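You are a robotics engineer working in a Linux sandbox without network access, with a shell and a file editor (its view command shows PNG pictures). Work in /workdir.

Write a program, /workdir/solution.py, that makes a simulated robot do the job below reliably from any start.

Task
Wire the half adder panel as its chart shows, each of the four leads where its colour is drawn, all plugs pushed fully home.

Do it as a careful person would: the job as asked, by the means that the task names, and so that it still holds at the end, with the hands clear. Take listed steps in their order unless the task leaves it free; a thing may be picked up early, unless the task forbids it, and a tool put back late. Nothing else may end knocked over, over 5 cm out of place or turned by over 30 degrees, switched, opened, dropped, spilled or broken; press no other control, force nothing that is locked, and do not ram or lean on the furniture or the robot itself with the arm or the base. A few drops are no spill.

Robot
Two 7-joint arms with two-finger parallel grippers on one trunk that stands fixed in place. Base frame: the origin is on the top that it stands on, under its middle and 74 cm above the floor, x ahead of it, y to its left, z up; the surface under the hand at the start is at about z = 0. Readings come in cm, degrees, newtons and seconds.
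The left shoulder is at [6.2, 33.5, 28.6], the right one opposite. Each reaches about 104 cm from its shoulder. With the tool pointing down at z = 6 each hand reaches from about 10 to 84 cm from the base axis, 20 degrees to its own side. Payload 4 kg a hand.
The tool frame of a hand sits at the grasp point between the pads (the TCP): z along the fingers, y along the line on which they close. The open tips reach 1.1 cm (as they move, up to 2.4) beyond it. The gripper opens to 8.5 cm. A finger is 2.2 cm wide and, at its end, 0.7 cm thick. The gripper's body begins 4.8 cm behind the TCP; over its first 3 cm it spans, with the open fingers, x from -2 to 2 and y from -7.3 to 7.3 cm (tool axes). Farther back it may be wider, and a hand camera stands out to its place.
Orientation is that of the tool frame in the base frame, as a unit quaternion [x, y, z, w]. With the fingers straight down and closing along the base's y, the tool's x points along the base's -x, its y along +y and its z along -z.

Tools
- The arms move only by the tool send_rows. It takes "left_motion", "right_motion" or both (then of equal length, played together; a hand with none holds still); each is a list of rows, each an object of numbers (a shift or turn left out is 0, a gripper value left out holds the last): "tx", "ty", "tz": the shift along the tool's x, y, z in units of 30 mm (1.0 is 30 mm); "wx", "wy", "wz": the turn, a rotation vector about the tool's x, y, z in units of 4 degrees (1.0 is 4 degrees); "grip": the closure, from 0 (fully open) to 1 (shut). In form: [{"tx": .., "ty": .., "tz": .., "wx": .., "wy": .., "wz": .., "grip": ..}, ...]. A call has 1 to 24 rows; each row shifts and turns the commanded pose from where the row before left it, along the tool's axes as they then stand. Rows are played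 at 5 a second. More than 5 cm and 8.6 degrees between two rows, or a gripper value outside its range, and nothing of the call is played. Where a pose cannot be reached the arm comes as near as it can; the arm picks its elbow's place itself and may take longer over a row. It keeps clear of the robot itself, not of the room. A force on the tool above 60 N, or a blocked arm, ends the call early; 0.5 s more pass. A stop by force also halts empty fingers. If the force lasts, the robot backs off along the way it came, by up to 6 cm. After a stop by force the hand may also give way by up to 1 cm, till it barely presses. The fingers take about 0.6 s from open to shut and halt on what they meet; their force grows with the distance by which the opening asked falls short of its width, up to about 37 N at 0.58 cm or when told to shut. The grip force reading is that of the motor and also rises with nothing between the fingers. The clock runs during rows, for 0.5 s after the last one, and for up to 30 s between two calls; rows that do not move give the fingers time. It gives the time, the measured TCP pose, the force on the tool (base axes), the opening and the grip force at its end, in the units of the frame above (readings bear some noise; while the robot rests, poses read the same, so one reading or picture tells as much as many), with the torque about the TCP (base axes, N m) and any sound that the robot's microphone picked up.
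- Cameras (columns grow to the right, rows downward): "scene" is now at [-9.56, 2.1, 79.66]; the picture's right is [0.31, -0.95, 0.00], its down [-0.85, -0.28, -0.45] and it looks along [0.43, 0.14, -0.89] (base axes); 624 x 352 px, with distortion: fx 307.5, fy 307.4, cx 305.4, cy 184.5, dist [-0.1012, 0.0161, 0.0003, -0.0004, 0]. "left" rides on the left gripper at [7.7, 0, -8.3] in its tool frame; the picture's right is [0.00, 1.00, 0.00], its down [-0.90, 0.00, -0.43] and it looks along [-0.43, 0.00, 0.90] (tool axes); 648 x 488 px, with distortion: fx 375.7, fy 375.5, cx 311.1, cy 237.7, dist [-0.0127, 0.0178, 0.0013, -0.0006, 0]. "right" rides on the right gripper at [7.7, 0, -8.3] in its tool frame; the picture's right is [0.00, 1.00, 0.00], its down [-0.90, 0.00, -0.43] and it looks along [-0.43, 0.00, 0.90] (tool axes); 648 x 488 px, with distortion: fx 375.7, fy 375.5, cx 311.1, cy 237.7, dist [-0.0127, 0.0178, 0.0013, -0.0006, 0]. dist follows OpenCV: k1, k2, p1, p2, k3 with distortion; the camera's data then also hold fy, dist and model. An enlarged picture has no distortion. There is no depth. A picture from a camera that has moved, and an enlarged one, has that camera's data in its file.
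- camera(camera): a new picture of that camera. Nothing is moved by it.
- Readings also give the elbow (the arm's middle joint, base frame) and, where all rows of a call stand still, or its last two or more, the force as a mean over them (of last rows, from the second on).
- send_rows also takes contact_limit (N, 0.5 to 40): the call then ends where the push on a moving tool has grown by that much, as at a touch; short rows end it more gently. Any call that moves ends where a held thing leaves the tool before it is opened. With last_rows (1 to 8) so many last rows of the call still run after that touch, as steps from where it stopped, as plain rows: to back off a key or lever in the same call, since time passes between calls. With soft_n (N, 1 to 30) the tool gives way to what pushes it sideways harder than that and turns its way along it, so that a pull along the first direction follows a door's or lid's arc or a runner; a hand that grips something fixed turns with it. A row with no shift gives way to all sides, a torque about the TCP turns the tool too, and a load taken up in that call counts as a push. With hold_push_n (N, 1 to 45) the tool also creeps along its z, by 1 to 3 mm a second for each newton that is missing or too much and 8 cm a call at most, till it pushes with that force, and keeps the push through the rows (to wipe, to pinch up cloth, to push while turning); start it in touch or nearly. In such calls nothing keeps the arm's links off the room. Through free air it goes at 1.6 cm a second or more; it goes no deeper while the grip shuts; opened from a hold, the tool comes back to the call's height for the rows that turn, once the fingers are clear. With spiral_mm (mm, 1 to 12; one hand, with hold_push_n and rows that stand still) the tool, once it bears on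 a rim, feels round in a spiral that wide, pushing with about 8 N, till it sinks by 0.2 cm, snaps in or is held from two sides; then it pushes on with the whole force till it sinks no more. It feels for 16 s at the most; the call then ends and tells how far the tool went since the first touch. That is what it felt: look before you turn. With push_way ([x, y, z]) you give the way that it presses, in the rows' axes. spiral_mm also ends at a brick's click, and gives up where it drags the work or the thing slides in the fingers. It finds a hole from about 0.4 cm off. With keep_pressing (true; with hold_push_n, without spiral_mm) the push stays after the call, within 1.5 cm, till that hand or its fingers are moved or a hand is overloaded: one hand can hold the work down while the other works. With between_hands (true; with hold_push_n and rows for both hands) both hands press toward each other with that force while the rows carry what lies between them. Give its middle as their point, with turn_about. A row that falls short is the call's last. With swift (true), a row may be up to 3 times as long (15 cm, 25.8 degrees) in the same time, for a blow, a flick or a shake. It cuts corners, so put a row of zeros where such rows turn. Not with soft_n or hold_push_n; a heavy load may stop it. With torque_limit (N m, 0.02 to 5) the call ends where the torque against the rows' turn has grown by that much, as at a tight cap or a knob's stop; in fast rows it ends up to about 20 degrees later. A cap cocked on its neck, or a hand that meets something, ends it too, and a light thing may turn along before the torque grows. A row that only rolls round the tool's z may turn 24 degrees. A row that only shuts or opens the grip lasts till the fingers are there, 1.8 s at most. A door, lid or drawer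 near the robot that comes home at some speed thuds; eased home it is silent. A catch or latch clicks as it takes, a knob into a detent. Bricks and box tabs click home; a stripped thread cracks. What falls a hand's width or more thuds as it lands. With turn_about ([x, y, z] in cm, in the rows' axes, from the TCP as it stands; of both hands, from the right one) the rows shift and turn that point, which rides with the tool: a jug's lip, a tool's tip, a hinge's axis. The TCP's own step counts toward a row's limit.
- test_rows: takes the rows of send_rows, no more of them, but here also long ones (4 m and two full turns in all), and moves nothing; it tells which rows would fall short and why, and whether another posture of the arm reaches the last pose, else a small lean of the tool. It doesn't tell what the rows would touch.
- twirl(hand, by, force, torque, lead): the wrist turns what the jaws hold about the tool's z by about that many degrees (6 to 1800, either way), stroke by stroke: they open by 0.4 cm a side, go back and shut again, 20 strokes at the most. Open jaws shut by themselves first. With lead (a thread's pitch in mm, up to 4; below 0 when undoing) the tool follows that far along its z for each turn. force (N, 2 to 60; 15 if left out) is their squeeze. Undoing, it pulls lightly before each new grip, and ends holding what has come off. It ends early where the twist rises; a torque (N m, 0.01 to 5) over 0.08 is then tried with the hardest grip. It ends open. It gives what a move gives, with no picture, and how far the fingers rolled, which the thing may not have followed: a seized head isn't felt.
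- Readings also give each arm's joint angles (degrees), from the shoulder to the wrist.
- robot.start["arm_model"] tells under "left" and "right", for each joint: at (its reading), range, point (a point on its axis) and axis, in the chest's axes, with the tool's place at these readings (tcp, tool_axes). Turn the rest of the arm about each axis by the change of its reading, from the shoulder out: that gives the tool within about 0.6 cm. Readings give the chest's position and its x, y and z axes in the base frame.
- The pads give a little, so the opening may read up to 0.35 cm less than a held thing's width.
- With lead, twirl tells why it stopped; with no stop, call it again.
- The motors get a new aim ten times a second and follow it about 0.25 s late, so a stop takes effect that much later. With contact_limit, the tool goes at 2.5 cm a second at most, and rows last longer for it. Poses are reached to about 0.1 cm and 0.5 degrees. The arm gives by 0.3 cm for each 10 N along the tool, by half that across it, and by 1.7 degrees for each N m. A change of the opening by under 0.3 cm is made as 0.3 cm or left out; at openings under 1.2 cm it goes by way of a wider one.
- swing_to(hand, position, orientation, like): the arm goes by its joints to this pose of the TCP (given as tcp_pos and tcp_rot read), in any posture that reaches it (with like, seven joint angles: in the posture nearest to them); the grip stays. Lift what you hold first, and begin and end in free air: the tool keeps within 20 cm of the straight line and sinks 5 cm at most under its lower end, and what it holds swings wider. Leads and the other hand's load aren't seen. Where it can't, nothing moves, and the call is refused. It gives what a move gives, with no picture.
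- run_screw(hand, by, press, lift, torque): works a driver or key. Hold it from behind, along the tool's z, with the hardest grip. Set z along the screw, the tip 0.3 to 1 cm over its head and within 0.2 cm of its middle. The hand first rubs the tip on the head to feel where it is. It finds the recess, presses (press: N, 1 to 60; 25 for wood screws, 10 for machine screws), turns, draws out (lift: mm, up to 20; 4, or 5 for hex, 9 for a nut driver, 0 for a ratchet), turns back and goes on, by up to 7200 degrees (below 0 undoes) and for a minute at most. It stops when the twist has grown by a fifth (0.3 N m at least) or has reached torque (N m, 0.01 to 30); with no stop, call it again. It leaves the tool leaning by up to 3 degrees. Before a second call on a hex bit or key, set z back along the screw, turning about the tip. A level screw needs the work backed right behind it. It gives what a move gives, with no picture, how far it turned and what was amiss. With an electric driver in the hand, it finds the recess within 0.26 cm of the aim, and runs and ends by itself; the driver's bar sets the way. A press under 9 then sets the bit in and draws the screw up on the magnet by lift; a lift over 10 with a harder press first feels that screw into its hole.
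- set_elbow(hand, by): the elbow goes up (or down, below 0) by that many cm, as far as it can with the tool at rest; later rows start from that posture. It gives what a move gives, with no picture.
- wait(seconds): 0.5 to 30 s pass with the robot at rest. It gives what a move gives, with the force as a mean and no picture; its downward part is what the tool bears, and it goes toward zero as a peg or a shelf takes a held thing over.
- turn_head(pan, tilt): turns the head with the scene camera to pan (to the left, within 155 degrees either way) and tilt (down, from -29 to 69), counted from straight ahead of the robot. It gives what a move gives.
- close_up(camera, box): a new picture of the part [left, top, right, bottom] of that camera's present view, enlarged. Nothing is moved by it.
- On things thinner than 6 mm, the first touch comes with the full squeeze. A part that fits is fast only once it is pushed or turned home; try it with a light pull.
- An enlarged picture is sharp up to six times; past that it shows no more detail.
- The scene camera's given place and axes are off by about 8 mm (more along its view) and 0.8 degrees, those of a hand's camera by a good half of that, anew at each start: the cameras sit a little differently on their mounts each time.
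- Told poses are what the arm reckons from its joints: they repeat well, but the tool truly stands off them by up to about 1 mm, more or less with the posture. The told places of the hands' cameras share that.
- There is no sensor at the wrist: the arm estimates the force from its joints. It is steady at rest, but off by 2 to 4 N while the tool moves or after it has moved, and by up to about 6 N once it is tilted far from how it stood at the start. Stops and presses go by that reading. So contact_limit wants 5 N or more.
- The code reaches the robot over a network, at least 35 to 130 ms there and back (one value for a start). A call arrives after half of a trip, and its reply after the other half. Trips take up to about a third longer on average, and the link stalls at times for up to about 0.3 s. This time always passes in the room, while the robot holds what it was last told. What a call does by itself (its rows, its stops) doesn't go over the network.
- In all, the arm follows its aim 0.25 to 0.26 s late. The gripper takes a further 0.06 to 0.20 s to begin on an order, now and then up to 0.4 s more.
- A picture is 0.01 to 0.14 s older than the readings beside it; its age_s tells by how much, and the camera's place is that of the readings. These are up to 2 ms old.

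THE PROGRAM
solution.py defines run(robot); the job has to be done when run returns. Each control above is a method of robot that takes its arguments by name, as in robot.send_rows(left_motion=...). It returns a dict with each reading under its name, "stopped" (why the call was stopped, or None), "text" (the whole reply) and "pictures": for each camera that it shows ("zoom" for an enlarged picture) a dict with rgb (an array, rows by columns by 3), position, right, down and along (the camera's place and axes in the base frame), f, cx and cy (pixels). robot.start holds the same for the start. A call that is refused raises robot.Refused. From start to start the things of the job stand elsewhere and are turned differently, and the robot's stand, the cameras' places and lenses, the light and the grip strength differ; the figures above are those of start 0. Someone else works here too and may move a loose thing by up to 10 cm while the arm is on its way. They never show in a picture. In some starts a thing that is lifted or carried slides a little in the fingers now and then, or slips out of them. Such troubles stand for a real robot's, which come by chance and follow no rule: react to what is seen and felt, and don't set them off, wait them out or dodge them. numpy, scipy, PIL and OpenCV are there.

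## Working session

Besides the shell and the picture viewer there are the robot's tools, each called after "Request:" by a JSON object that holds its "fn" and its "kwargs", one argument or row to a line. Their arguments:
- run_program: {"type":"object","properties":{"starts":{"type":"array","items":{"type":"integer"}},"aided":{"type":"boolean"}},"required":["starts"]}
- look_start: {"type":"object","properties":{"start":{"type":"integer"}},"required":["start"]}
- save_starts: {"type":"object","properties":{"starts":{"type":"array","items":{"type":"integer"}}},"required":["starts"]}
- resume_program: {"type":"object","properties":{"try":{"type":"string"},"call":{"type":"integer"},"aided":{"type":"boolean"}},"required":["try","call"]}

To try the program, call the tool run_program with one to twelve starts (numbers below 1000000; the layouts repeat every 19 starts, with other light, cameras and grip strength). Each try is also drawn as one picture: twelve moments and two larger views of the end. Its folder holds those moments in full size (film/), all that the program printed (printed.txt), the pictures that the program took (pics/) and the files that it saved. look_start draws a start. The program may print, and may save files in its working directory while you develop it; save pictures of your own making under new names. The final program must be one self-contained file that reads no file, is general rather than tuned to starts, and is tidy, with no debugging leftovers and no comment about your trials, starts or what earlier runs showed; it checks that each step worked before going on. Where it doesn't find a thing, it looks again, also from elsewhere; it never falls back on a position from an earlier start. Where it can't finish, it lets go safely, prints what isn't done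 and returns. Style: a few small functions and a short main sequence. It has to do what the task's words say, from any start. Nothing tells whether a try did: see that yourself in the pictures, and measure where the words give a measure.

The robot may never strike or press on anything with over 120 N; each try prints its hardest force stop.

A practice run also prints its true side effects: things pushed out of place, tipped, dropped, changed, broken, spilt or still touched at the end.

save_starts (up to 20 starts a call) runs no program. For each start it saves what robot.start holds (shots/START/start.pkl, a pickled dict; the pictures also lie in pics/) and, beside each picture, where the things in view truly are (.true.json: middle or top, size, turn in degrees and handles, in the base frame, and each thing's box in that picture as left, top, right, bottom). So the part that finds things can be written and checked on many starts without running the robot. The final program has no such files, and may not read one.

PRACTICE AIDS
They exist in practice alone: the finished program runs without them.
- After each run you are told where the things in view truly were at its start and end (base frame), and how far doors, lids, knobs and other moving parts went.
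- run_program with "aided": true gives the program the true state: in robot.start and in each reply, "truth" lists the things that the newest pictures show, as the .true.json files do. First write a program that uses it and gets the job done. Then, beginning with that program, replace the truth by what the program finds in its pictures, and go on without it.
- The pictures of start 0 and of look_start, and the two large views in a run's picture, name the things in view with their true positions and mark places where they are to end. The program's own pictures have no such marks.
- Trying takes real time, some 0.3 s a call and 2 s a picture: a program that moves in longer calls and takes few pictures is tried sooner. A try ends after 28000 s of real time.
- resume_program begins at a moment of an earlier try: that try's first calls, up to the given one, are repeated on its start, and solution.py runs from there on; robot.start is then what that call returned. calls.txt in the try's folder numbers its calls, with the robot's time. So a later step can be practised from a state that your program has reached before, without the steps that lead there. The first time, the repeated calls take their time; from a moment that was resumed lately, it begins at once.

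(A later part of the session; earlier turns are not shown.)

```bash
cd /workdir; cat src/3_task.py
```

```text
# ---------------------------------------------------------------- getting to know the bench

def viewpoint(point, distance, yaw, lean=0.0):
    """The tool's pose from which the camera sees a point clear of the fingers, leaning from straight above."""
    rotation = turn(UP, yaw) @ turn(EY, 191.5 + lean)
    return pose(point - rotation @ (CAMERA_AT + distance * turn(EY, -11.5) @ UP), rotation)


def scene_pictures(robot):
    yield robot.camera(camera="scene")["pictures"]["scene"]
    for pan, tilt in ((10, 55), (35, 60), (-10, 60), (20, 45)):
        robot.turn_head(pan=pan, tilt=tilt)
        yield robot.camera(camera="scene")["pictures"]["scene"]


def locate_panel(robot, arms):
    for picture in scene_pictures(robot):
        panel = find_panel(View(picture))
        if panel is not None:
            return panel
        for arm in arms:
            arm.shift(5 * UP - 2 * EX)
    raise Setback("the panel was not found")


def learn_wiring(robot, room):
    """Notes where the chart stands and the colour that it draws at each socket."""
    for picture in scene_pictures(robot):
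        panel = find_panel(View(picture))
        chart = panel is not None and read_chart(View(picture, white_of(View(picture), panel)), panel)
        if chart:
            room.chart, room.wiring = shifted(chart[0], -panel[:3, 3] * [1, 1, 0]), chart[1]
            return
    raise Setback("the chart could not be read")


def calibrate(arm):
    """Finds how the hand's camera really sits, and the panel's exact place; tells whether that worked."""
    room, views = arm.room, []
    for lean in (15, -15, 15, 0, -15, 15, 0):
        targets = [viewpoint(room.panel[:3, 3], 25, yaw, lean) for yaw in range(0, 360, 15)]
        paths = [[target @ pose([0, side, 0]) for side in (-6, 6)] for target in targets
                 if all(target[:3, 1] @ view.hand[:3, 1] < 0.6 for view in views[-4:])]
        with suppress(Setback):
            views += arm.look_along(paths, room.panel[:3, 3], 1.3)
            found = len(views) >= 6 and fit_mount(views, room.panel)
            if found:
                arm.mount, room.panel = found
                arm.white = white_of(views[-1], room.panel)
                return True
    return False


def look_down(arms, spot, zoom):
    """Three views of a spot from above, taken by the handier arm."""
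    above = np.clip(spot, [17, -99, 0], arms[0].room.panel[:3, 3] + [8, 19, 0])
    paths = [[viewpoint(above + size * corner, 42, yaw, lean) for corner in circle(3)] for size in (-6, 6)
             for yaw in (-105, -90, -75, 75, 90, 105) for lean in (-10, 0, 10)]
    return handiest(arms, paths).look_along(paths, spot, zoom)


def examine(arms, spot):
    """Looks closely round a spot and notes the exact poses of the loose plugs there."""
    views = look_down(arms, spot, 3.5)
    for colour in HUES:
        fits = [fit_plug(views, colour, rough) for rough in find_plugs(views, colour)[:4]]
        arms[0].room.note(views, colour, [settled(plug, views[0].eye) for plug, shares in fits if np.median(shares) > 0.4])


def search(arms, colour):
    """The loose plugs of one colour as seen from one lookout after another, first where that lead was last seen."""
    room = arms[0].room
    middle = room.panel[:3, 3] * [1, 1, 0]
    last = next((plug[1, 3] - middle[1] for plug in room.loose[colour]), LOOKOUTS[0])
    for x, y in product((-6, 3), sorted(LOOKOUTS, key=lambda y: abs(y - np.clip(1.3 * last, -19, 16)))):
        room.views = look_down(arms, middle + [x, y, 0], 1)
        for name in HUES:
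            room.note(room.views, name, find_plugs(room.views, name))
        rough, looked_at = list(room.loose[colour]), []
        for spot in [place(plug, MIDDLE) for plug in rough[:3]]:
            if all(np.linalg.norm(spot - other) > 4.5 for other in looked_at):
                examine(arms, spot)
                looked_at.append(spot)
        if plugs := [plug for plug in room.loose[colour] if not any(plug is other for other in rough)]:
            yield plugs


# ---------------------------------------------------------------- taking a plug and laying it down

def grasp(tilt, flipped=False, roll=0.0, depth=0.5):
    """The tool's pose in the plug's frame, leaning from square to the plug toward its cord.

    The fingertips reach past the plug's axis by depth.
    """
    rotation = turn(EY, tilt - 90) @ turn(UP, 180 * flipped)
    tip = FINGER_TIP @ rotation.T
    return pose(rotation=turn(UP, roll)) @ pose([-depth - tip[:, 0].min(), 0, -1.37 - tip[:, 2].mean()], rotation)


def way_down(low):
    """Poses from high above down to this one, with no shift along the line on which the fingers close."""
    up = UP - low[2, 1] * low[:3, 1]
    return [shifted(low, share * max(HOVER - low[2, 3], 8) * up / max(up[2], 0.5)) for share in (1, 0.6, 0.25, 0)]


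def pick_paths(plug, holds):
    """Two ways to the plug for each hold; they begin a little aside, where the camera gets a second view."""
    paths = [way_down(plug @ hold) for hold in holds]
    return [[path[0] @ pose([-3.5, side, -3.0])] + path for path in paths for side in (-4, 4)]


def socket_ways(room, index, hold):
    """Paths into a socket from every side that end with the hand drawn back, the socket, and each path's cost."""
    socket = room.socket(index)
    homes = [pose(socket, turn(UP, side) @ PIN_DOWN) @ hold for side in range(0, 360, 15)]
    paths = [way_down(home) + [home @ pose([0, 0, -4])] for home in homes]
    return paths, socket, [room.crowding(socket, home) for home in homes]


def rolls(plug):
    """From which sides a plug may be taken: from above if it lies, from all round if it stands."""
    return range(0, 360, 30) if abs(plug[2, 2]) > 0.6 else [0]


def plan_pick(arms, plugs, index):
    """The best arm, plug, holds and stances from which the plug can go straight on into the socket, or None."""
    plans = []
    for arm in sorted(arms, key=lambda arm: arm.parked):
        for tilt, penalty in ((45, 0), (50, 10), (40, 25)):
            ends, end_costs, _ = arm.stances(*socket_ways(arm.room, index, grasp(tilt)))
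            for plug in plugs if len(ends) else []:
                holds = [grasp(tilt, roll=roll) for roll in rolls(plug)]
                goals, costs, indices = arm.stances(pick_paths(plug, holds), plug[:3, 3])
                costs = 3 * (costs + (end_costs + effort(goals[:, None], ends)).min(1))
                total = (costs + effort(arm.q, goals)).min(initial=np.inf) / 3 + penalty + SWITCH_COST * arm.parked
                plans.append((total, arm, plug, holds, (goals, costs, indices)))
        if min([plan[0] for plan in plans], default=np.inf) < 2 * SWITCH_COST:
            break
    return best_of(plans)


def plan_rescue(arms, plugs):
    """Like plan_pick, but with any hold that will lift one of the plugs."""
    plans = []
    for arm, plug in product(arms, plugs):
        holds = [grasp(tilt, flipped, roll, 0.3) for tilt in (30, 15, 0, -15, -30, -45) for flipped in (False, True)
                 for roll in {*rolls(plug), -15, 15}]
        goals, costs, indices = arm.stances(pick_paths(plug, holds), plug[:3, 3])
        costs = costs + 200 * np.abs([hold[0, 1] for hold in holds])[indices // 2]
        total = (costs + effort(arm.q, goals) / 3).min(initial=np.inf) + SWITCH_COST * arm.parked
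        plans.append((total, arm, plug, holds, (goals, 3 * costs, indices)))
    return best_of(plans)


def best_of(plans):
    plans = [plan for plan in plans if plan[0] < np.inf]
    return min(plans, key=lambda plan: plan[0] + 2 * plan[1].room.whim(1))[1:] if plans else None


def close_in(arm, colour, known, hold):
    """Comes down to just over a plug, following it by sight; gives its pose as seen last."""
    plug, views = known, [arm.look(place(known, MIDDLE), 2.5)]
    for stage in (0, 2, 2, 2):
        if arm.move(way_down(plug @ hold)[stage], contact_limit=12):
            raise Setback("something is in the way above the plug")
        views.append(arm.look(place(plug, MIDDLE), 2.2))
        seen, shares = fit_plug(views, colour, plug, (0.2, 0.5, 0.5, 8, 2, 1, 0.03))
        share = shares[-1]
        if share < 0.5:
            # The hand may have brushed the cord, which swings the plug round.
            views = views[-1:]
            swung = [plug @ pose(MIDDLE, turn(EX, angle)) @ pose(-MIDDLE) for angle in (0, 15, -15, 30, -30)]
            seen, share = best_fit(views[0], colour, swung, (0.02, 0.7, 0.7, 10, 1, 1, 0.03))
        before, plug = plug, seen if abs(seen[2, 2]) > 0.6 else settled(seen, views[-1].eye)
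        still = np.abs(place(plug, BODY) - place(before, BODY)).max() < 0.4
        if share < 0.35 or not (still or arm.has_room([shifted(plug @ hold, 0.3 * UP)], known[:3, 3])[0]):
            break
        if stage and still:
            return plug
    raise Setback(f"the {colour} plug is not where it was seen")


def pick(colour, arm, plug, holds, stances):
    """Takes a loose plug and lifts it."""
    arm.other.park()
    hold = holds[arm.travel(*stances) // 2]
    known, plug = plug, close_in(arm, colour, plug, hold)
    if arm.move(plug @ hold, 0.3, contact_limit=8):
        arm.shift(0.1 * UP)
    for _ in range(2):
        held = np.linalg.inv(arm.tcp) @ plug
        if np.linalg.norm(np.linalg.inv(held)[:3, 3] - hold[:3, 3]) > 0.55:
            raise Setback("the fingers did not get round the plug")
        arm.grip(1.0)
        if arm.has_plug:
            break
        arm.grip(JAWS_OPEN)
        arm.shift(0.3 * UP)
    else:
        raise Setback("the fingers did not close on the plug alone")
    # The pads centre the plug and turn two of its flats toward themselves.
    face, pin = held[:3, 3] * [1, 0, 1], unit(held[:3, 2] * [1, 0, 1])
    arm.lead, arm.hold = colour, np.linalg.inv(pose(face, axes_of(pin, pin[0] * EY)))
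    if arm.move(way_down(arm.tcp)[0], contact_limit=20) or not arm.has_plug:
        raise Setback("the plug did not come up with the hand")
    arm.room.loose[colour] = [other for other in arm.room.loose[colour] if other is not known]


def resting_poses(arm, anchor):
    """Poses for a plug on free table; first those that are near the hand and point away from the panel."""
    room, rods = arm.room, arm.room.rods()
    middle = room.panel[:3, 3] * [1, 1, 0]
    spots = middle + np.mgrid[-22:9:3, -31:26:3, 0.6:1].T.reshape(-1, 3)
    plugs = [lying_pose(spot, pin) for spot, pin in product(spots, circle(12))
             if anchor is None or np.linalg.norm(spot - 1.5 * pin - anchor) < CORD_REACH - 2]
    plugs.sort(key=lambda plug: np.linalg.norm(plug[:2, 3] - arm.tcp[:2, 3]) - 20 * unit(plug[:3, 3] - middle) @ plug[:3, 2]
               + 0.1 * room.whim(1))
    for plug in plugs:
        patch = place(plug, np.mgrid[-0.3:0, -2:2.1:0.25, -4:1.6:0.25].T.reshape(-1, 3))
        if room.distance(patch + UP, rods).min() > 1.2:
            yield plug, room.is_bare(patch)


def handy_poses(arms, arm, anchor, index, swerves):
    """Resting poses from which a plug can be taken to a socket, even if it swerves by these angles."""
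    takers = [each for each in arms if len(each.stances(*socket_ways(arm.room, index, grasp(45)))[0])]

    def is_handy(plug):
        return any(each.stances(pick_paths(plug, [grasp(45)]))[1].min(initial=np.inf) < 60 for each in takers)

    for plug, bare in resting_poses(arm, anchor):
        if (bare or len(swerves) < 2) and all(is_handy(plug @ pose(rotation=turn(EX, angle))) for angle in swerves):
            yield plug


def lay_down(arms, arm, index):
    """Lays the held plug where it is easy to take, else on any free spot, else on what is under it."""
    low = shifted(arm.tcp, -arm.tcp[2, 3] * UP)
    for swerves in ((0, 20, -20), (0,), ()):
        paths = (way_down(plug @ arm.hold) for plug in handy_poses(arms, arm, arm.room.anchor(arm.lead), index, swerves))
        with suppress(Setback):
            low = arm.visit(list(islice((path for path in paths if len(arm.stances([path])[0])), 6)))[-1]
            break
    if arm.has_plug:
        arm.move(shifted(low, 0.1 * UP), contact_limit=8)
        arm.room.loose[arm.lead].insert(0, arm.plug)
    withdraw(arm)


def hoist(arms, arm, index):
    """Lifts the held plug till the lead's other one hangs over a handy spot, and lets that down there."""
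    room, socket = arm.room, arm.room.socket(index)
    turns = [path[0][:3, :3] for path in socket_ways(room, index, arm.hold)[0]]
    room.loose[arm.lead] = []
    for swerves in ((0, 25, -25), (0,), ()):
        # The plug comes down on its pin and falls over toward the hand, which leaves for the socket.
        plugs = list(islice((plug for plug in handy_poses(arms, arm, socket, room.partner(index), swerves)
                             if unit(plug[:2, 3] - socket[:2]) @ plug[:2, 2] > 0.9), 4))
        paths = [[pose(plug[:3, 3] + share * (socket - plug[:3, 3]) + height * UP, rotation)
                  for share, height in ((0, 33), (0, 25.5), (0.35, 17.5))] for plug in plugs for rotation in turns]
        with suppress(Setback):
            chosen = arm.travel(*arm.stances(paths))
            arm.call("wait", seconds=2)
            for target in paths[chosen][1:]:
                arm.move(target, 1.0)
            room.loose[arm.lead] = [plugs[chosen // len(turns)]]
            return


def withdraw(arm):
    """Lets go and draws the hand back and up."""
    arm.lead = None
    arm.grip(JAWS_OPEN)
    if arm.tcp[2, 3] < HOVER - 2:
        arm.move(arm.tcp @ pose([0, 0, -4]), contact_limit=8)
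        if arm.shift((HOVER + 1 - arm.tcp[2, 3]) * UP, contact_limit=8):
            # A cord has caught on the hand; wider jaws and another way out let it slip off.
            arm.shift(-1.0 * UP, contact_limit=8)
            arm.grip(0.4)
            arm.move(arm.tcp @ pose([0, 0, -3]), contact_limit=12)
            arm.grip(JAWS_OPEN)
            arm.shift((HOVER + 1 - arm.tcp[2, 3]) * UP, contact_limit=30)


def fetch(arms, index):
    """Takes a loose plug so that it can go into the socket, first getting it to lie handier if need be; gives the arm."""
    room = arms[0].room
    colour, partner = room.wiring[index], room.partner(index)
    for _ in range(4):
        rescue = None
        for plugs in search(arms, colour):
            if plan := plan_pick(arms, plugs, index):
                pick(colour, *plan)
                return plan[0]
            if (rescue := plan_rescue(arms, plugs)) or partner in room.seated:
                break
        if rescue:
            pick(colour, *rescue)
            lay_down(arms, rescue[0], index)
        elif partner in room.seated:
            arm = take_seated(arms, partner)
            draw_out(arm)
            hoist(arms, arm, partner)
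            insert(arm, partner)
        else:
            break
    raise Setback(f"no {colour} plug was found that can be plugged in")


# ---------------------------------------------------------------- plugging in

def check_hold(arm):
    """Looks how the plug sits between the fingers now; gives the view."""
    if not arm.has_plug:
        raise Setback("the plug has slipped from the fingers")
    view = arm.look(place(arm.plug, 0.6 * UP), 3.2)
    arm.hold = np.linalg.inv(fit_held(view, arm.lead, arm.plug)) @ arm.tcp
    return view


def sight_socket(views, guess):
    """The point nearest to the lines of sight to a socket, drawn gently toward the guess."""
    weights = np.diag([0.02, 0.02, 0.3])
    pulls = weights @ guess
    for view in views:
        middle = socket_middle(view, guess)
        if middle is not None:
            ray = unit(middle - view.eye)
            across = np.eye(3) - np.outer(ray, ray)
            weights, pulls = weights + across, pulls + across @ middle
    return np.linalg.solve(weights, pulls)


def bring_over(arm, index, shunned):
    """Carries the held plug to just over a socket, about upright; gives the socket's place as seen from there.

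    If it can, the hand avoids pointing the shunned way.
    """
    for _ in range(2):
        paths, socket, costs = socket_ways(arm.room, index, arm.hold)
        arm.visit(paths, socket, [cost + 300 * (path[0][:3, 2] @ shunned > 0.9) for path, cost in zip(paths, costs)])
        check_hold(arm)
        if arm.tilt < 9:
            break
    views = [arm.look(socket, 3)]
    arm.aim(socket + 2.2 * UP, contact_limit=12)
    return sight_socket(views + [arm.look(socket, 3)], socket)


def clear_socket(arm, socket):
    """Lowers the pin over a socket, and with it pushes aside any cord that the plug might come to stand on."""
    arm.aim(socket + 0.4 * UP, contact_limit=12)
    view = check_hold(arm)
    beside_pin = place(arm.plug, np.mgrid[0:1, -0.7:0.71:0.1, 0.3:1.85:0.1].T.reshape(-1, 3))
    if np.mean(view.sample(view.tint(), beside_pin) > 0.5) > 0.03:
        sweep(arm, socket + 0.1 * UP)


def sweep(arm, middle):
    """Strokes outward with the pin on four sides, each as far as there is room."""
    arm.aim(middle, contact_limit=8)
    for way in circle(4) @ axes_of(UP, arm.tcp[:3, 1]).T:
        steps = [shifted(arm.tcp, middle - arm.tip + reach * way) for reach in np.arange(0.5, 3.1, 0.5)]
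        reach = 0.5 * np.cumprod(arm.has_room(steps)).sum()
        if reach > 0.9:
            arm.aim(middle + reach * way, contact_limit=8)
            arm.aim(middle, contact_limit=8)


def straighten(arm, socket):
    """Turns the hand to stand the held plug upright, if there is room for that; tells whether it is about upright."""
    upright = axes_of(-UP, arm.tcp[:3, 1])
    if arm.tilt > 3 and arm.has_room([pose(socket, upright) @ arm.hold])[0]:
        arm.move(pose(socket + (PIN + 0.4) * UP, upright) @ arm.hold, contact_limit=12)
    return arm.tilt < 9


def enter(arm, socket):
    """Feels for the hole along the camera's line of sight, where the tip's place is least sure; tells if it went in."""
    ahead = unit(arm.tcp[:3, 2] * [1, 1, 0])
    for offset in (0, 0, 0.17, -0.17, 0.34, -0.34):
        arm.aim(socket + 0.4 * UP, contact_limit=12)
        check_hold(arm)
        if not straighten(arm, socket):
            break
        for height in (0.3, 0.2):
            arm.aim(socket + height * UP + offset * ahead, contact_limit=12)
        arm.unloaded = arm.reading("contact_force")
        arm.shift(-0.85 * UP, 0.07, contact_limit=11)
        check_hold(arm)
        if arm.tip[2] < socket[2] - 0.24 and arm.tilt < 12:
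            arm.shift((arm.tip - place(arm.plug, MIDDLE)) * [1, 1, 0])
            return True
        arm.shift(0.6 * UP)
    return False


def grip_standing(arm, index, face):
    """Closes the open fingers on the plug that stands in a socket."""
    arm.hold = grasp(np.degrees(np.arcsin(-arm.tcp[2, 2])))
    arm.move(pose(face, axes_of(-UP, arm.tcp[:3, 1])) @ arm.hold, contact_limit=12)
    arm.unloaded = arm.reading("contact_force")
    arm.grip(1.0)
    if arm.has_plug or arm.reading("gripper_width") < 1:
        arm.room.seated.remove(index)
    if not arm.has_plug:
        raise Setback("the fingers did not close on a plug in the socket")
    arm.lead = arm.room.wiring[index]


def push_home(arm, index, socket):
    """Pushes the held plug into the socket it stands in and leaves it; false, still holding it, if it stays high."""
    rise = PIN
    for force, allowance in PUSHES:
        arm.press(0.65 * force)
        arm.press(force)
        arm.ease()
        arm.grip(JAWS_OPEN)
        arm.room.seated.add(index)
        view = arm.look(socket + 1.5 * UP, 2.2)
        before, rise = rise, np.fmin(*(rise_of(view, arm.lead, socket, part) for part in (BODY, TAIL)))
        # A plug that cords hide is pushed twice and then left to the last inspection.
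        if rise < allowance or np.isnan([before, rise]).all():
            withdraw(arm)
            return True
        grip_standing(arm, index, socket + np.nan_to_num(rise) * UP)
        if rise > max(0.15, before - 0.05):
            break
    return False


def draw_out(arm):
    arm.shift(1.8 * UP, 0.3)
    arm.shift((HOVER - arm.tcp[2, 3]) * UP, contact_limit=20)


def insert(arm, index):
    """Plugs the held plug in; where it won't go home, draws it and comes again from another side."""
    shunned = np.zeros(3)
    for _ in range(2):
        socket = bring_over(arm, index, shunned)
        clear_socket(arm, socket)
        if enter(arm, socket) and push_home(arm, index, socket):
            return
        draw_out(arm)
        shunned = arm.tcp[:3, 2]
    raise Setback("the plug does not go home")


def take_seated(arms, index):
    """Grips the plug that stands in a socket; gives the arm."""
    room = arms[0].room
    ways = socket_ways(room, index, grasp(45))
    arm = handiest(arms, *ways)
    arm.move(arm.visit(*ways)[-1], contact_limit=12)
    grip_standing(arm, index, room.socket(index))
    return arm


def plug_in(arms, index):
    """Gets a plug home in a socket: the one that stands there already, or else a loose one."""
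    room = arms[0].room
    if index in room.seated:
        arm = take_seated(arms, index)
        if push_home(arm, index, room.socket(index)):
            return
        draw_out(arm)
    else:
        arm = fetch(arms, index)
        other_end = room.loose[arm.lead]
        if other_end and room.anchor(arm.lead) is None and not plan_pick(arms, other_end, room.partner(index)):
            hoist(arms, arm, index)
    insert(arm, index)


def recover(arms, index):
    """After a setback: lays down what a hand still holds and takes the hands up."""
    for arm in arms:
        with suppress(Setback):
            if arm.lead and arm.has_plug:
                if arm.tcp[2, 3] < HOVER - 2:
                    draw_out(arm)
                lay_down(arms, arm, index)
            elif not arm.parked:
                withdraw(arm)


def wire(arms, index):
    """Plugs one socket, and starts over in another way after a setback."""
    room = arms[0].room
    for room.setbacks in range(TRIES):
        try:
            plug_in(arms, index)
            break
        except Setback as setback:
            print(f"{SOCKET_NAMES[index]}: {setback}")
            recover(arms, index)
    room.setbacks = 0


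def inspect(arms, allowance):
    """Looks along the panel from its side; gives the sockets whose plugs are not seen to be home."""
    room = arms[0].room
    middle = room.panel[:3, 3] + 1.5 * UP
    paths = [[viewpoint(middle, 28, yaw + swerve, lean) for swerve in (-16, 0, 16)]
             for yaw in (-105, -90, -75, 75, 90, 105) for lean in (-48, -40, 40)]
    rises = [levelled([rise_of(view, colour, room.socket(index)) for index, colour in enumerate(room.wiring)])
             for view in handiest(arms, paths).look_along(paths, middle, 2.4)]
    rises = np.ma.median(np.ma.masked_invalid(rises), 0).filled(PIN)
    return [index for index in ORDER if rises[index] > allowance or index not in room.seated]


# ---------------------------------------------------------------- the job

def park_both(arms):
    """Takes both hands up and away; one may have to wait till the other has gone."""
    for arm in 2 * arms:
        with suppress(Setback):
            arm.park()


def get_ready(robot, arms):
    """Finds the panel and reads the chart; gives the arms that can work at the panel."""
    room = arms[0].room
    room.panel = locate_panel(robot, arms)
    for arm in arms:
        arm.grip(JAWS_OPEN)
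    park_both(arms)
    learn_wiring(robot, room)
    workers = [arm for arm in arms if calibrate(arm)]
    if not workers:
        raise Setback("neither hand's camera could make out the sockets")
    return workers


def run(robot):
    readings, room, undone = dict(robot.start), Room(), ORDER
    arms = [Arm(robot, side, readings, room) for side in ("left", "right")]
    arms[0].other, arms[1].other = arms[1], arms[0]
    try:
        workers = get_ready(robot, arms)
        for allowance in ALLOWANCES:
            for index in undone:
                wire(workers, index)
            undone = inspect(workers, allowance)
            if not undone:
                break
        park_both(arms)
    except Setback as setback:
        print(f"Stopped: {setback}")
    print(f"Not seen to be home: {', '.join(SOCKET_NAMES[i] for i in undone)}" if undone else "All eight plugs are home.")
```

```bash
cd /workdir; cat src/1_vision.py; cat dev/hooks.py; cat dev/sum.sh; cat dev/lib.py
```

```text
# ---------------------------------------------------------------- vision

class View:
    """A picture and the camera that took it; mount corrects where that sits on its hand."""

    def __init__(self, picture, white=(1, 1, 1), hand=np.eye(4), mount=np.eye(4)):
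        self.picture, self.hand = picture, hand
        self.rgb = picture["rgb"].astype(np.float32) / np.float32(white)
        told = pose(picture["position"], np.stack([picture[k] for k in ("right", "down", "along")], 1))
        self.on_hand = np.linalg.inv(hand) @ told
        self.remount(mount)
        self.focal = np.array([picture["f"], picture.get("fy", picture["f"])])
        self.centre = np.array([picture["cx"], picture["cy"]])
        self.dist = np.array(picture.get("dist", np.zeros(5)), float)
        self.smooth = cv2.GaussianBlur(self.rgb, (0, 0), 0.8)
        self.tints = {}

    def remount(self, mount):
        self.frame = self.hand @ self.on_hand @ mount
        self.eye = self.frame[:3, 3]

    def pixels(self, points):
        local = (points - self.eye) @ self.frame[:3, :3]
        x, y = np.moveaxis(np.clip(local[..., :2] / np.maximum(local[..., 2:], 0.1), -1.5, 1.5), -1, 0)
        k1, k2, p1, p2, _ = self.dist
        r = x * x + y * y
        gain = 1 + k1 * r + k2 * r * r + 2 * p1 * y + 2 * p2 * x
        return self.centre + self.focal * np.stack([x * gain + p2 * r, y * gain + p1 * r], -1)

    def ray(self, pixel):
        x, y = cv2.undistortPoints(((pixel - self.centre) / self.focal).reshape(1, 1, 2), np.eye(3), self.dist).ravel()
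        return unit(self.frame[:3, :3] @ [x, y, 1])

    def scale(self, point):
        """Pixels per cm at a point."""
        return self.focal[0] / max((point - self.eye) @ self.frame[:3, 2], 1.0)

    def covers(self, pixels):
        return ((pixels > 6) & (pixels < np.array(self.rgb.shape[1::-1]) - 7)).all(-1)

    def shows(self, points):
        return self.covers(self.pixels(points))

    def sample(self, image, points):
        return read_pixels(image, self.pixels(points))

    def tint(self, colour=None):
        """Per pixel, 0 to 1: how surely it has that lead's colour, or that of any lead."""
        if colour is None:
            return reduce(np.maximum, map(self.tint, HUES))
        if colour not in self.tints:
            hue = np.array(HUES[colour], np.float32)
            chroma = np.log((self.smooth[..., ::2] + 4) / (self.smooth[..., 1:2] + 4))
            along, aside = chroma @ hue / (hue @ hue), np.abs(chroma @ [hue[1], -hue[0]]) / (hue @ hue)
            self.tints[colour] = (np.clip((along - 0.25) / 0.25, 0, 1) * (aside < 0.42 * along)).astype(np.float32)
        return self.tints[colour]


def read_pixels(image, pixels):
    return map_coordinates(image, [pixels[..., 1], pixels[..., 0]], order=1)


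def match_dots(view, image, dots, radius, tilt, xs, ys):
    """Where a pattern of bright dots, standing on the table's top, best fits an image: score and pose."""
    rim = np.vstack([0.6 * radius * circle(6), 1.45 * radius * circle(6)])
    pattern = (dots[:, None] + rim @ tilt.T).reshape(-1, 3)
    wanted = unit(np.tile(np.repeat([1.0, -1.0], 6), len(dots)))

    def best(spots, yaws):
        scores = []
        for yaw in yaws:
            seen = view.sample(image, spots[:, None] + pattern @ turn(UP, yaw).T)
            seen -= seen.mean(1, keepdims=True)
            scores.append(seen @ wanted / (np.linalg.norm(seen, axis=1) + 0.3 * image.std()))
        i, j = np.unravel_index(np.argmax(scores), (len(yaws), len(spots)))
        return scores[i][j], spots[j], yaws[i]

    def grid(x, y):
        return np.stack(np.meshgrid(x, y, 0.0), -1).reshape(-1, 3)

    _, spot, yaw = best(grid(np.arange(*xs, 0.6 * radius), np.arange(*ys, 0.6 * radius)), np.arange(-18, 19, 4.5))
    fine = np.linspace(-0.6, 0.6, 9) * radius
    score, spot, yaw = best(spot + grid(fine, fine), yaw + np.arange(-4, 4.1, 0.5))
    return score, pose(spot, turn(UP, yaw))


def find_panel(view, xs=(15, 45), ys=(-20, 45), levels=(PANEL_TOP,)):
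    """The pose of the middle of the sockets, on whichever level it seems to be, or None."""
    darkness = 255 - view.smooth.max(2)
    matches = [match_dots(view, darkness, SOCKETS + level * UP, SOCKET_RADIUS, np.eye(3), xs, ys) for level in levels]
    best = np.argmax([score for score, _ in matches])
    return shifted(matches[best][1], levels[best] * UP) if matches[best][0] > 0.7 else None


def white_of(view, panel):
    """The camera's colour cast, from the bare strip between the two columns of sockets."""
    strip = place(panel, np.mgrid[-6:6:20j, -2:2:7j, 0:1].T.reshape(-1, 3))
    white = np.array([np.median(view.sample(view.picture["rgb"][..., i].astype(float), strip)) for i in range(3)])
    return white / white[1]


def read_chart(view, panel):
    """The pose of the chart's foot and the colour it draws at each socket, or None."""
    tilt = turn(EY, -CHART_SLOPE)
    dots = (CHART_SCALE * SOCKETS + [14.6, 3.3, 0]) @ tilt.T
    x, y = panel[:2, 3]
    score, foot = match_dots(view, view.tint(), dots, 1.0, tilt, (x + 8, x + 36), (y - 25, y + 25))
    spots = place(foot, dots[:, None] + 0.5 * circle(8) @ tilt.T)
    ends = 2 * list(HUES)
    shares = np.array([view.sample(view.tint(colour), spots).mean(1) for colour in ends]).T
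    sockets, chosen = linear_sum_assignment(-shares)
    # Seven dots settle the eighth, which a cord may cover.
    if score > 0.55 and np.sum(shares[sockets, chosen] > 0.5) >= 7:
        return foot, [ends[i] for i in chosen]
    return None


def socket_middle(view, guess):
    """The middle of a socket's dark ring on the level of the guess, or None if it isn't seen clearly."""
    spokes, radii = circle(48), np.linspace(0.45, 1.0, 40)
    for _ in range(3):
        points = guess + spokes[:, None] * radii[:, None]
        light = view.sample(view.rgb.max(2), points)
        dark, bright = np.percentile(light, [15, 80])
        edges = 0.45 + 0.55 * np.clip((bright - light) / (bright - dark + 1e-6), 0, 1).mean(1)
        fit = least_squares(lambda x: spokes[:, :2] @ x[:2] + x[2] - edges, [0, 0, SOCKET_RADIUS],
                            loss="cauchy", f_scale=0.02)
        guess = guess + [*fit.x[:2], 0]
    clear = np.mean(np.abs(fit.fun) < 0.04) > 0.65 and abs(fit.x[2] - SOCKET_RADIUS) < 0.06
    return guess if clear and bright > 1.6 * dark and view.shows(points).all() else None


def fit_mount(views, guess):
    """From several views of the sockets: how the camera sits off its told place, and the panel's pose."""
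    sightings = []
    for view in views:
        view.remount(np.eye(4))
        rough = find_panel(view, guess[0, 3] + [-4, 4], guess[1, 3] + [-4, 4], PANEL_TOP + np.linspace(-2.4, 2.4, 7))
        found = [] if rough is None else [(s, socket_middle(view, place(rough, s))) for s in SOCKETS]
        found = [(s, view.pixels(middle)) for s, middle in found if middle is not None]
        if len(found) >= 4:
            sightings.append((view, *map(np.array, zip(*found))))
    if len(sightings) < 5:
        return None

    def misfit(x):
        errors = [x[:6], [(x[8] - PANEL_TOP) * 40]]
        for view, sockets, pixels in sightings:
            view.remount(nudge(x))
            errors.append((view.pixels(sockets @ turn(UP, x[9]).T + x[6:9]) - pixels).ravel())
        return np.concatenate(errors)

    fit = least_squares(misfit, [0] * 6 + [*guess[:3, 3], 0], loss="soft_l1")
    return (nudge(fit.x), pose(fit.x[6:9], turn(UP, fit.x[9]))) if np.median(np.abs(fit.fun)) < 1 else None


def silhouette(view, points):
    """The corners of a convex shape's outline in a view, its sides, and their outward normals."""
    pixels = view.pixels(points)
    corners = pixels[cv2.convexHull(pixels.astype(np.float32), returnPoints=False).ravel()]
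    sides = np.roll(corners, -1, 0) - corners
    return corners, sides, unit(sides) @ [[0, -1], [1, 0]]


def find_edges(view, colour, plug, reach, part):
    """Pixels where the colour ends, within reach of the outline of a plug's body, nose or tail."""
    corners, sides, normals = silhouette(view, place(plug, part))
    run = np.append(0, np.cumsum(np.linalg.norm(sides, axis=1)))
    side, share = np.divmod(np.interp(np.arange(OUTLINE_POINTS) / OUTLINE_POINTS * run[-1], run, range(len(run))), 1)
    corners, sides, normals = (part[side.astype(int)] for part in (corners, sides, normals))
    starts, scale = corners + share[:, None] * sides, view.scale(plug[:3, 3])
    steps = np.arange(-reach * scale - 1, reach * scale + 1.01, 0.2)

    def profile(image, offset):
        return read_pixels(image, starts[:, None] + normals[:, None] * (steps + offset)[:, None])

    gap, tint = max(2.0, 0.04 * scale), view.tint(colour)
    red, blue = HUES[colour]
    contrast = view.smooth @ np.float32([red, -red - blue, blue])
    drop = (profile(contrast, -1) - profile(contrast, 1)) * np.clip(profile(tint, -gap) - profile(tint, gap) - 0.4, 0, 0.3)
    drop *= np.exp(-0.5 * (steps / steps[-1] / 1.5) ** 2)
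    edges = starts + normals * steps[drop.argmax(1)][:, None]
    in_front = normals @ unit(view.pixels(plug[:3, 3]) - view.pixels(place(plug, MIDDLE))) > 0.3
    return edges[(drop.max(1) > 0) & view.covers(edges) & np.where(in_front, part is not TAIL, part is not NOSE)]


def fit_plug(views, colour, guess, slack=(1, 1, 1, 15, 15, 1, 0.03), part=BODY):
    """Fits a plug's pose to its outline; gives it and, for each view, the share of the outline that agrees.

    slack is how far the guess may be off along and about its own x, y and z, and how much stouter
    than it is the plug may look.
    """
    def moved(x):
        return guess @ pose(MIDDLE) @ nudge(np.append(x[:5], 0)) @ pose(-MIDDLE, turn(UP, x[5]))

    def gaps(x):
        points = place(moved(x), part)
        for view, edges in zip(views, outlines):
            (corners, _, normals), scale = silhouette(view, points), view.scale(points[0])
            gap = (edges @ normals.T - (corners * normals).sum(1)).max(1) - x[6] * scale
            yield gap / (reaches[-1] * (7 + 0.12 * scale))

    def misfit(x):
        gap = np.concatenate(list(gaps(x)))
        return np.append(0.4 * gap / (1 + (gap / max(1.0, 0.8 * reach / reaches[-1])) ** 2) ** 0.45, x / slack)

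    x, reaches = np.zeros(7), (0.5, 0.25, 0.1, 0.04, 0.02) if part is NOSE else (0.45, 0.45, 0.2, 0.1)
    for reach in reaches:
        outlines = [find_edges(view, colour, moved(x), reach, part) for view in views]
        x = least_squares(misfit, x, x_scale=slack, max_nfev=20).x
    return moved(x), np.array([np.exp(-(gap / 2) ** 2).sum() / OUTLINE_POINTS for gap in gaps(x)])


def best_fit(view, colour, guesses, slack, part=BODY):
    """The fit to one view that agrees best, from several guesses: its pose and its share."""
    fits = [fit_plug([view], colour, guess, slack, part) for guess in guesses]
    plug, shares = max(fits, key=lambda fit: fit[1][0])
    return plug, shares[0]


def fit_held(view, colour, guess):
    """A held plug's pose. The curve of its front edge tells how it has pivoted between the pads."""
    whole, share = best_fit(view, colour, [guess], (0.03, 0.1, 0.5, 0.7, 2, 1, 0.03))
    guess = whole if share > 0.25 else guess
    rolled = [guess @ pose(rotation=turn(UP, roll)) for roll in (0, 15, -15)]
    (_, unmoved), (plug, share) = (best_fit(view, colour, rolled, (0.1, 0.07, 0.5, 0.7, pivot, 20, 0.008), NOSE)
                                   for pivot in (0.5, 10))
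    convincing = share > np.clip(unmoved + 0.055, 0.22, 0.31)
    return pose(plug[:3, 3], axes_of(plug[:3, 2], guess[:3, 1])) if convincing else guess


def rise_of(view, colour, socket, part=BODY):
    """How far a plug stands out of its socket, or NaN if it isn't seen there."""
    facing = axes_of(-UP, np.cross(socket - view.eye, UP))
    guesses = [pose(socket + rise * UP, facing) for rise in (0, 0.3, 0.6)]
    plug, share = best_fit(view, colour, guesses, (0.02, 0.1, 0.5, 1.5, 1, 1, 0.03), part)
    rise = plug[2, 3] - socket[2]
    return rise if share > 0.35 and rise > -0.3 else np.nan


def levelled(rises):
    """The rises of all plugs in one view, less the plane that they share, which is the camera's error."""
    plane = np.c_[SOCKETS[:, :2] / 10, np.ones(len(SOCKETS))]
    fit = least_squares(lambda x: np.append(np.nan_to_num(rises - plane @ x), x * [0.2, 0.2, 0.03]), np.zeros(3),
                        loss="soft_l1", f_scale=0.015)
    return rises - plane @ fit.x


def likeness(views, colour, middles, pins):
    """How well plugs with these middles and pin directions match the colour in the views, up to 1."""
    marks = np.array([(z, side, 1 / 15) for z in (-1.2, -0.6, 0, 0.6, 1.1) for side in (-0.35, 0, 0.35)]
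                     + [(z, side, -1 / 20) for z in (-1.0, 0, 1.0) for side in (-0.9, 0.9)]
                     + [(1.9, side, -1 / 12) for side in (-0.35, 0, 0.35)]
                     + [(-1.95, side, -1 / 20) for side in (-0.55, 0.55)]
                     + [(z, 0, 1 / 8) for z in (-1.8, -2.1)])
    total = 0
    for view in views:
        across = unit(np.cross(pins, middles - view.eye))
        points = middles[:, None] + marks[:, :1] * pins[:, None] + marks[:, 1:2] * across[:, None]
        total = total + view.sample(view.tint(colour), points) @ marks[:, 2] / 1.25
    return total / len(views)


def thick_spots(view, colour):
    """Pixels where the colour is as wide as a plug's body, which a cord is not."""
    scale = view.focal[0] / (view.eye[2] - 2) * abs(view.frame[2, 2])
    # The wide closing bridges another lead's cord that lies across the plug.
    own, any_lead = (cv2.morphologyEx((tint > 0.5).astype(np.uint8), cv2.MORPH_CLOSE, np.ones((2 * int(gap * scale) + 3,) * 2))
                     for tint, gap in ((view.tint(colour), 0.3), (view.tint(), 0.04)))
    depth = cv2.distanceTransform(own & any_lead, cv2.DIST_L2, 5)
    count, labels, stats, _ = cv2.connectedComponentsWithStats((depth > 0.33 * scale).astype(np.uint8))
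    for i in range(1, count):
        area = stats[i, cv2.CC_STAT_AREA] / scale ** 2
        if 0.25 < area < 9:
            spots = np.argwhere(labels == i)[:, ::-1].astype(float)
            yield spots.mean(0)
            if area > 2.2:
                yield from spots[np.linspace(0, len(spots) - 1, 8).astype(int)[1:-1]]


def find_plugs(views, colour):
    """Rough poses of the plugs of one colour that some views show, the likeliest first."""
    pins = (turn(UP, np.arange(0, 360, 15))[:, None] @ turn(EY, [-25, 0, 25, 50, 75]) @ EX).reshape(-1, 3)
    heights, found, plugs = np.arange(0.6, 7, 0.5), [], []
    for view, spot in [(view, spot) for view in views for spot in thick_spots(view, colour)]:
        ray = view.ray(spot)
        middles = view.eye + ray * ((heights - view.eye[2]) / min(ray[2], -0.1))[:, None]
        tried = np.repeat(middles, len(pins), 0), np.tile(pins, (len(middles), 1))
        for spread in (0.5, 0.3, 0.15, 0.08, 0.04):
            scores = likeness(views, colour, *tried) - 0.04 * np.abs(tried[1][:, 2]) - 0.015 * np.abs(tried[0][:, 2] - 0.6)
            middle, pin = (np.repeat(part[np.argsort(-scores)[:8]], 60, 0) for part in tried)
            tried = (middle + RANDOM.normal(0, spread, middle.shape), unit(pin + RANDOM.normal(0, spread / 2, pin.shape)))
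        found.append((scores.max(), middle[0], pin[0]))
    for score, middle, pin in sorted(found, key=lambda hit: -hit[0]):
        apart = [np.linalg.norm(np.cross(place(plug, MIDDLE) - middle, unit(middle - view.eye)))
                 for plug in plugs for view in views]
        if score > 0.6 and min(apart, default=9) > 1.6:
            plugs.append(lying_pose(middle + 1.5 * pin, pin))
    return plugs


def settled(plug, eye):
    """Where a plug that seems to lie about on the table really lies, along the line of sight from this eye."""
    middle, pin = place(plug, MIDDLE), plug[:3, 2]
    pin = unit(pin * [1, 1, abs(pin[2]) > 0.05])
    gap = place(lying_pose(middle + 1.5 * pin, pin), np.vstack([BODY, (PIN + 0.1) * UP]))[:, 2].min()
    if gap > 0.6:
        return lying_pose(plug[:3, 3], plug[:3, 2])
    return lying_pose(middle + 1.5 * pin - gap * (eye - middle) / (eye - middle)[2], pin)


def lying_pose(face, pin):
    """A plug's pose with its y axis level and its x axis upward."""
    return pose(face, axes_of(pin, np.cross(pin, UP) + 1e-9 * EY))



# ================================================================ development hooks
import pickle, time, os
np.set_printoptions(precision=2, suppress=True, linewidth=200)
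DEV = dict(n=0, truth=None, clock=0, t0=time.time())
_print = print
def log(*a):
    with open('log.txt', 'a') as f: _print('[%5.0f|%4.0f]' % (DEV['clock'], time.time() - DEV['t0']), *a, file=f)
def print(*a):
    _print(str(a[0])[:100])
    with open('log.txt', 'a') as f: _print(*a, file=f)
LIMIT = 4000
def restore(robot, run, n, colour=None):
    import types
    start = pickle.load(open('/workdir/shots/%s/start.pkl' % run.split('start')[1], 'rb'))
    now = dict(robot.start); readings = dict(start); room = Room()
    fake = types.SimpleNamespace(start=start)
    arms = [Arm(fake, side, readings, room) for side in ('left', 'right')]
    arms[0].other, arms[1].other = arms[1], arms[0]
    readings.update(now); readings.update(robot.wait(seconds=0.5))
    for k in range(1, n + 1):
        m = pickle.load(open('/workdir/runs/%s/v%03d.pkl' % (run, k), 'rb'))
        arm = arms[m['side'] == 'right']; arm.mount, arm.white = m['mount'], m['white']
    room.panel, room.chart, room.seated = m['panel'], m['chart'], set(m['seated']); room.wiring = 'red yellow blue green red blue yellow green'.split()
    for a in arms: a.robot = robot; a.parked = a.tcp[2, 3] > 60
    DEV.update(room=room, colour=colour)
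    if colour:
        arm.lead, arm.hold = colour, grasp(45)
        for _ in range(2): check_hold(arm)
    return arms, arm, room
def desc(p):
    a = p[:3, 2]; return f"c={place(p,[0,0,-1.1])} yaw={(np.degrees(np.arctan2(a[1],a[0]))+90+180)%360-180:.1f} tilt={np.degrees(np.arccos(np.clip(-a[2],-1,1))):.1f}"
def truth_near(colour, p=None):
    T = [t for t in (DEV['truth'] or []) if t['name'] == colour + ' banana plug']
    if p is not None: T = sorted(T, key=lambda t: np.linalg.norm(t['centre'] - place(p, [0, 0, -1.1])))[:1]
    return ' TRUE ' + '; '.join(f"{t['centre']} {t['yaw']} {t['tilt']}" for t in T) if T else ''
_call = Arm.call
def call(self, control, **k):
    try: r = _call(self, control, **k)
    except Setback as e: log('NOTE refused', str(e)[:60], self.q.round(), np.round(k.get('like', 0))); raise
    DEV['clock'] = self.readings.get('clock', 0)
    if DEV['clock'] > LIMIT: raise SystemExit('time cap')
    if r.get('truth') is not None: DEV['truth'] = r['truth']
    DEV['calls'] = DEV.get('calls', 0) + 1
    if r.get('stopped'): log('  STOP', self.side, control, r['stopped'][:150], self.q, self.tcp[:3, 3])
    if control == 'swing_to':
        d = np.abs(self.q - k['like']).max()
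        if d > 8: log('  swing off', np.array(k['like']), self.q)
    for line in r.get('text', '').split('\n'):
        if 'out of reach' in line or 'sound' in line or 'heard' in line: log('  TEXT', line[:200], r.get('heard'))
    return r
Arm.call = call
_look = Arm.look
def look(self, at, zoom):
    DEV['room'] = self.room; v = _look(self, at, zoom); DEV['n'] += 1; v.name = 'v%03d' % DEV['n']
    pic = dict(v.picture); pic.pop('rgb')
    cv2.imwrite(v.name + '.png', v.picture['rgb'][..., ::-1], [cv2.IMWRITE_PNG_COMPRESSION, 1])
    pickle.dump(dict(pic=pic, white=self.white, hand=self.tcp, mount=self.mount, truth=DEV['truth'], panel=self.room.panel,
                     chart=self.room.chart, seated=set(self.room.seated), side=self.side), open(v.name + '.pkl', 'wb'))
    return v
Arm.look = look
_travel = Arm.travel
def travel(self, goals, costs, indices):
    i = _travel(self, goals, costs, indices); log(' travel', self.side, 'n', len(goals), 'i', i, 'q', self.q.round(), 'tcp', self.tcp[:3, 3].round(1)); return i
Arm.travel = travel
_grip = Arm.grip
def grip(self, c):
    _grip(self, c); w = self.reading('gripper_width')
    if c > 0.9: log(' grip', w, self.reading('gripper_force'), 'F', self.reading('contact_force'), 'tcp', self.tcp[:3, 3])
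    return w
Arm.grip = grip
DEPTH = [0]
_fit_plug = fit_plug
def fit_plug(views, colour, guess, *a, **k):
    p, s = _fit_plug(views, colour, guess, *a, **k)
    if not DEPTH[0] and (a or colour == DEV.get('colour')):
        d = np.linalg.inv(guess) @ p
        log(' fit', [v.name for v in views], np.array(s), desc(p), 'd', d[:3, 3], Rotation.from_matrix(d[:3, :3]).as_rotvec(degrees=True)[:2].round(1), truth_near(colour, p))
    return p, s
_find_plugs = find_plugs
def find_plugs(views, colour):
    DEPTH[0] += 1
    try: f = _find_plugs(views, colour)
    finally: DEPTH[0] -= 1
    g = [p for p in f if DEV['room'].is_loose(p)]
    if g and views[0].focal[0] < 400 and colour == DEV.get('colour'): log(' find', views[0].name, colour, [desc(p) for p in g], truth_near(colour))
    return f
find_plugs = find_plugs
def traced(name, show=lambda r: '', before=None):
    f = globals()[name]
    def g(*a, **k):
        if before: log(name, before(*a, **k))
        r = f(*a, **k)
        if show: log(' ' + name + ' ->', show(r))
        return r
    globals()[name] = g
traced('locate_panel', lambda r: r[:3, 3])
traced('learn_wiring', None)
traced('fit_mount', lambda r: r and (r[0][:3, 3], Rotation.from_matrix(r[0][:3, :3]).as_rotvec(degrees=True), r[1][:3, 3], np.degrees(r[1][1, 0]).round(2)))
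traced('plug_in', None, lambda arms, i: (DEV.update(colour=arms[0].room.wiring[i]), f'======== {DEV["colour"]} {i} cpu {time.process_time():.0f}')[1])
traced('plan_pick', lambda r: r and (r[0].side, desc(r[1])))
traced('plan_rescue', lambda r: r and (r[0].side, desc(r[1])))
traced('lay_down', None, lambda *a: '')
traced('take_seated', None, lambda arms, i: 'NOTE %d' % i)
traced('draw_out', None, lambda *a: 'NOTE')
traced('sweep', None, lambda *a: 'NOTE')
traced('sight_socket', lambda r: r)
_hoist = hoist
def hoist(arms, arm, index):
    log('hoist NOTE'); _hoist(arms, arm, index); log(' hoisted', [desc(p) for p in arm.room.loose[arm.lead]])
def quiet(f, *a):
    DEPTH[0] += 1
    try: return f(*a)
    finally: DEPTH[0] -= 1
_fit_held = fit_held
def fit_held(view, colour, guess):
    p = quiet(_fit_held, view, colour, guess); ih = np.linalg.inv(view.hand)
    log(' held', view.name, desc(p), 'pitch %.1f' % np.degrees(np.arcsin(p[:3, 2] @ unit((p[:3, 3] - view.eye) * [1, 1, 0]))), 'd', (np.linalg.inv(guess) @ p)[:3, 3], truth_near(colour, p))
    return p
def true_rise(colour, socket):
    T = [t for t in (DEV['truth'] or []) if t['name'] == colour + ' banana plug' and np.linalg.norm((t['centre'] - socket)[:2]) < 1]
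    return T[0]['centre'][2] - 4.5 if T else np.nan
_rise_of = rise_of
def rise_of(view, colour, socket, part=BODY):
    r = quiet(_rise_of, view, colour, socket, part)
    if DEV.get('rises') is not None: DEV['rises'].append((r, true_rise(colour, socket)))
    elif part is TAIL: log('  tail %.2f' % r)
    else: log('NOTE rise %.2f (%.1f)' % (r, true_rise(colour, socket)), view.name)
    return r
_inspect = inspect
def inspect(arms, allowance):
    log('inspect'); DEV['rises'] = []
    try: r = _inspect(arms, allowance)
    finally: R, DEV['rises'] = np.array(DEV['rises']), None
    log(' rises', 'v%03d' % DEV['n'], '\n', R[:, 0].reshape(-1, 8), '\n  lev', np.nanmedian([levelled(x) for x in R[:, 0].reshape(-1, 8)], 0).round(3), '\n  true', R[-8:, 1]); log('NOTE undone', r, 'true', np.round(R[-8:, 1], 1))
    return r
_enter = enter
def enter(arm, socket):
    r = _enter(arm, socket); log(' entered', r, (arm.tip - socket), 'F', arm.reading('contact_force') - arm.unloaded); return r
_withdraw = withdraw
def withdraw(arm):
    if arm.lead is not None: log(' release', desc(arm.plug), 'F', arm.reading('contact_force'))
    _withdraw(arm); log(' withdrawn F', arm.reading('contact_force'))
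_press = Arm.press
def press(arm, force):
    _press(arm, force); log(' press', round(force), 'F', arm.reading('contact_force') - arm.unloaded, 'tcp', arm.tcp[:3, 3])
_ease = Arm.ease
def ease(arm):
    n = DEV['calls']; _ease(arm); log(' eased n', DEV['calls'] - n, 'F', arm.reading('contact_force') - arm.unloaded, 'tcp', arm.tcp[:3, 3])
Arm.press, Arm.ease = press, ease
#!/bin/sh
# short digest of a run's log
for d in "$@"; do f=$d/log.txt; [ -f $f ] || f=$d/printed.txt; echo "--- $d"
grep -E "plug_in|^[A-Z]|STOP|TEXT|lay_down|inspect|NOTE" $f | sed -E 's/^\[ *([0-9]+)\| *[0-9]+\] +/\1 /; s/plug_in ======== /\n/; s/ cpu [0-9]+//; s/STOP (left|right) (send_rows|swing_to) stopped( in row [0-9]+)? \((left|right) hand\): /STOP /; s/the force on the tool changed by as much as was asked.*/touch/; s/TEXT heard: ([a-z]+) .*/\1/; s/; the commanded.*//' | sed -E "s/NOTE refused.*/ref/; s/NOTE //; s/ NOTE//; s/ v[0-9]+$//; s/TEXT (left|right) hand out of reach.*/reach/" | cut -c1-90 | tr '\n' '|' | sed -E 's/[0-9]+ \|([a-z]+ [0-9])/\n\1/g'; echo; done
import glob, pickle, json, time, sys
exec(''.join(open(f).read() for f in sorted(glob.glob('/workdir/src/*.py'))))
np.set_printoptions(precision=2, suppress=True, linewidth=180)
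def hand_of(s, h): return pose(s[h + '_tcp_pos'], Rotation.from_quat(s[h + '_tcp_rot']).as_matrix())
def draw(view, plugs, zoom=1, gamma=0.7):
    im = (255 * np.clip(view.picture['rgb'] / 255, 0, 1) ** gamma).astype(np.uint8)
    im = cv2.resize(im, None, fx=zoom, fy=zoom, interpolation=cv2.INTER_CUBIC)
    px = lambda P: ((view.pixels(P) + 0.5) * zoom - 0.5)
    for p in plugs:
        h = cv2.convexHull(px(place(p, BODY)).astype(np.float32))
        cv2.polylines(im, [(h * 16).astype(np.int32)], True, (0, 255, 255), 1, cv2.LINE_AA, 4)
        a, b = (px(place(p, [[0, 0, 0], [0, 0, PIN]])) * 16).astype(int)
        cv2.line(im, tuple(a), tuple(b), (255, 0, 255), 1, cv2.LINE_AA, 4)
    return im
def sheet(ims, cols, name='/workdir/pics/m.png'):
    h, w = max(i.shape[0] for i in ims), max(i.shape[1] for i in ims)
    W = np.zeros((h * -(-len(ims) // cols), w * cols, 3), np.uint8)
    for k, i in enumerate(ims): W[h * (k // cols):h * (k // cols) + i.shape[0], w * (k % cols):w * (k % cols) + i.shape[1]] = i
    cv2.imwrite(name, W[..., ::-1])
def desc(p):
    a = p[:3, 2]; return f"c={place(p,[0,0,-1.1])} yaw={(np.degrees(np.arctan2(a[1],a[0]))+90+180)%360-180:.1f} tilt={np.degrees(np.arccos(-a[2])):.1f}"
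def load(run, n):
    d = sorted(glob.glob(f'/workdir/runs/{run}*'), key=len)[0] + '/v%03d' % n
    m = pickle.load(open(d + '.pkl', 'rb')); pic = dict(m['pic'], rgb=cv2.imread(d + '.png')[..., ::-1].copy())
    v = View(pic, m['white'], m['hand'], m['mount']); v.meta = m; v.name = 'v%03d' % n
    return v
def truths(v, colour): return [t for t in (v.meta['truth'] or []) if t['name'] == colour + ' banana plug']
def truth_pose(t):
    a=np.radians(t['yaw']-90); ph=np.radians(t['tilt']); pin=np.array([np.cos(a)*np.sin(ph),np.sin(a)*np.sin(ph),-np.cos(ph)])
    return lying_pose(np.array(t['centre'])+1.1*pin,pin)
```

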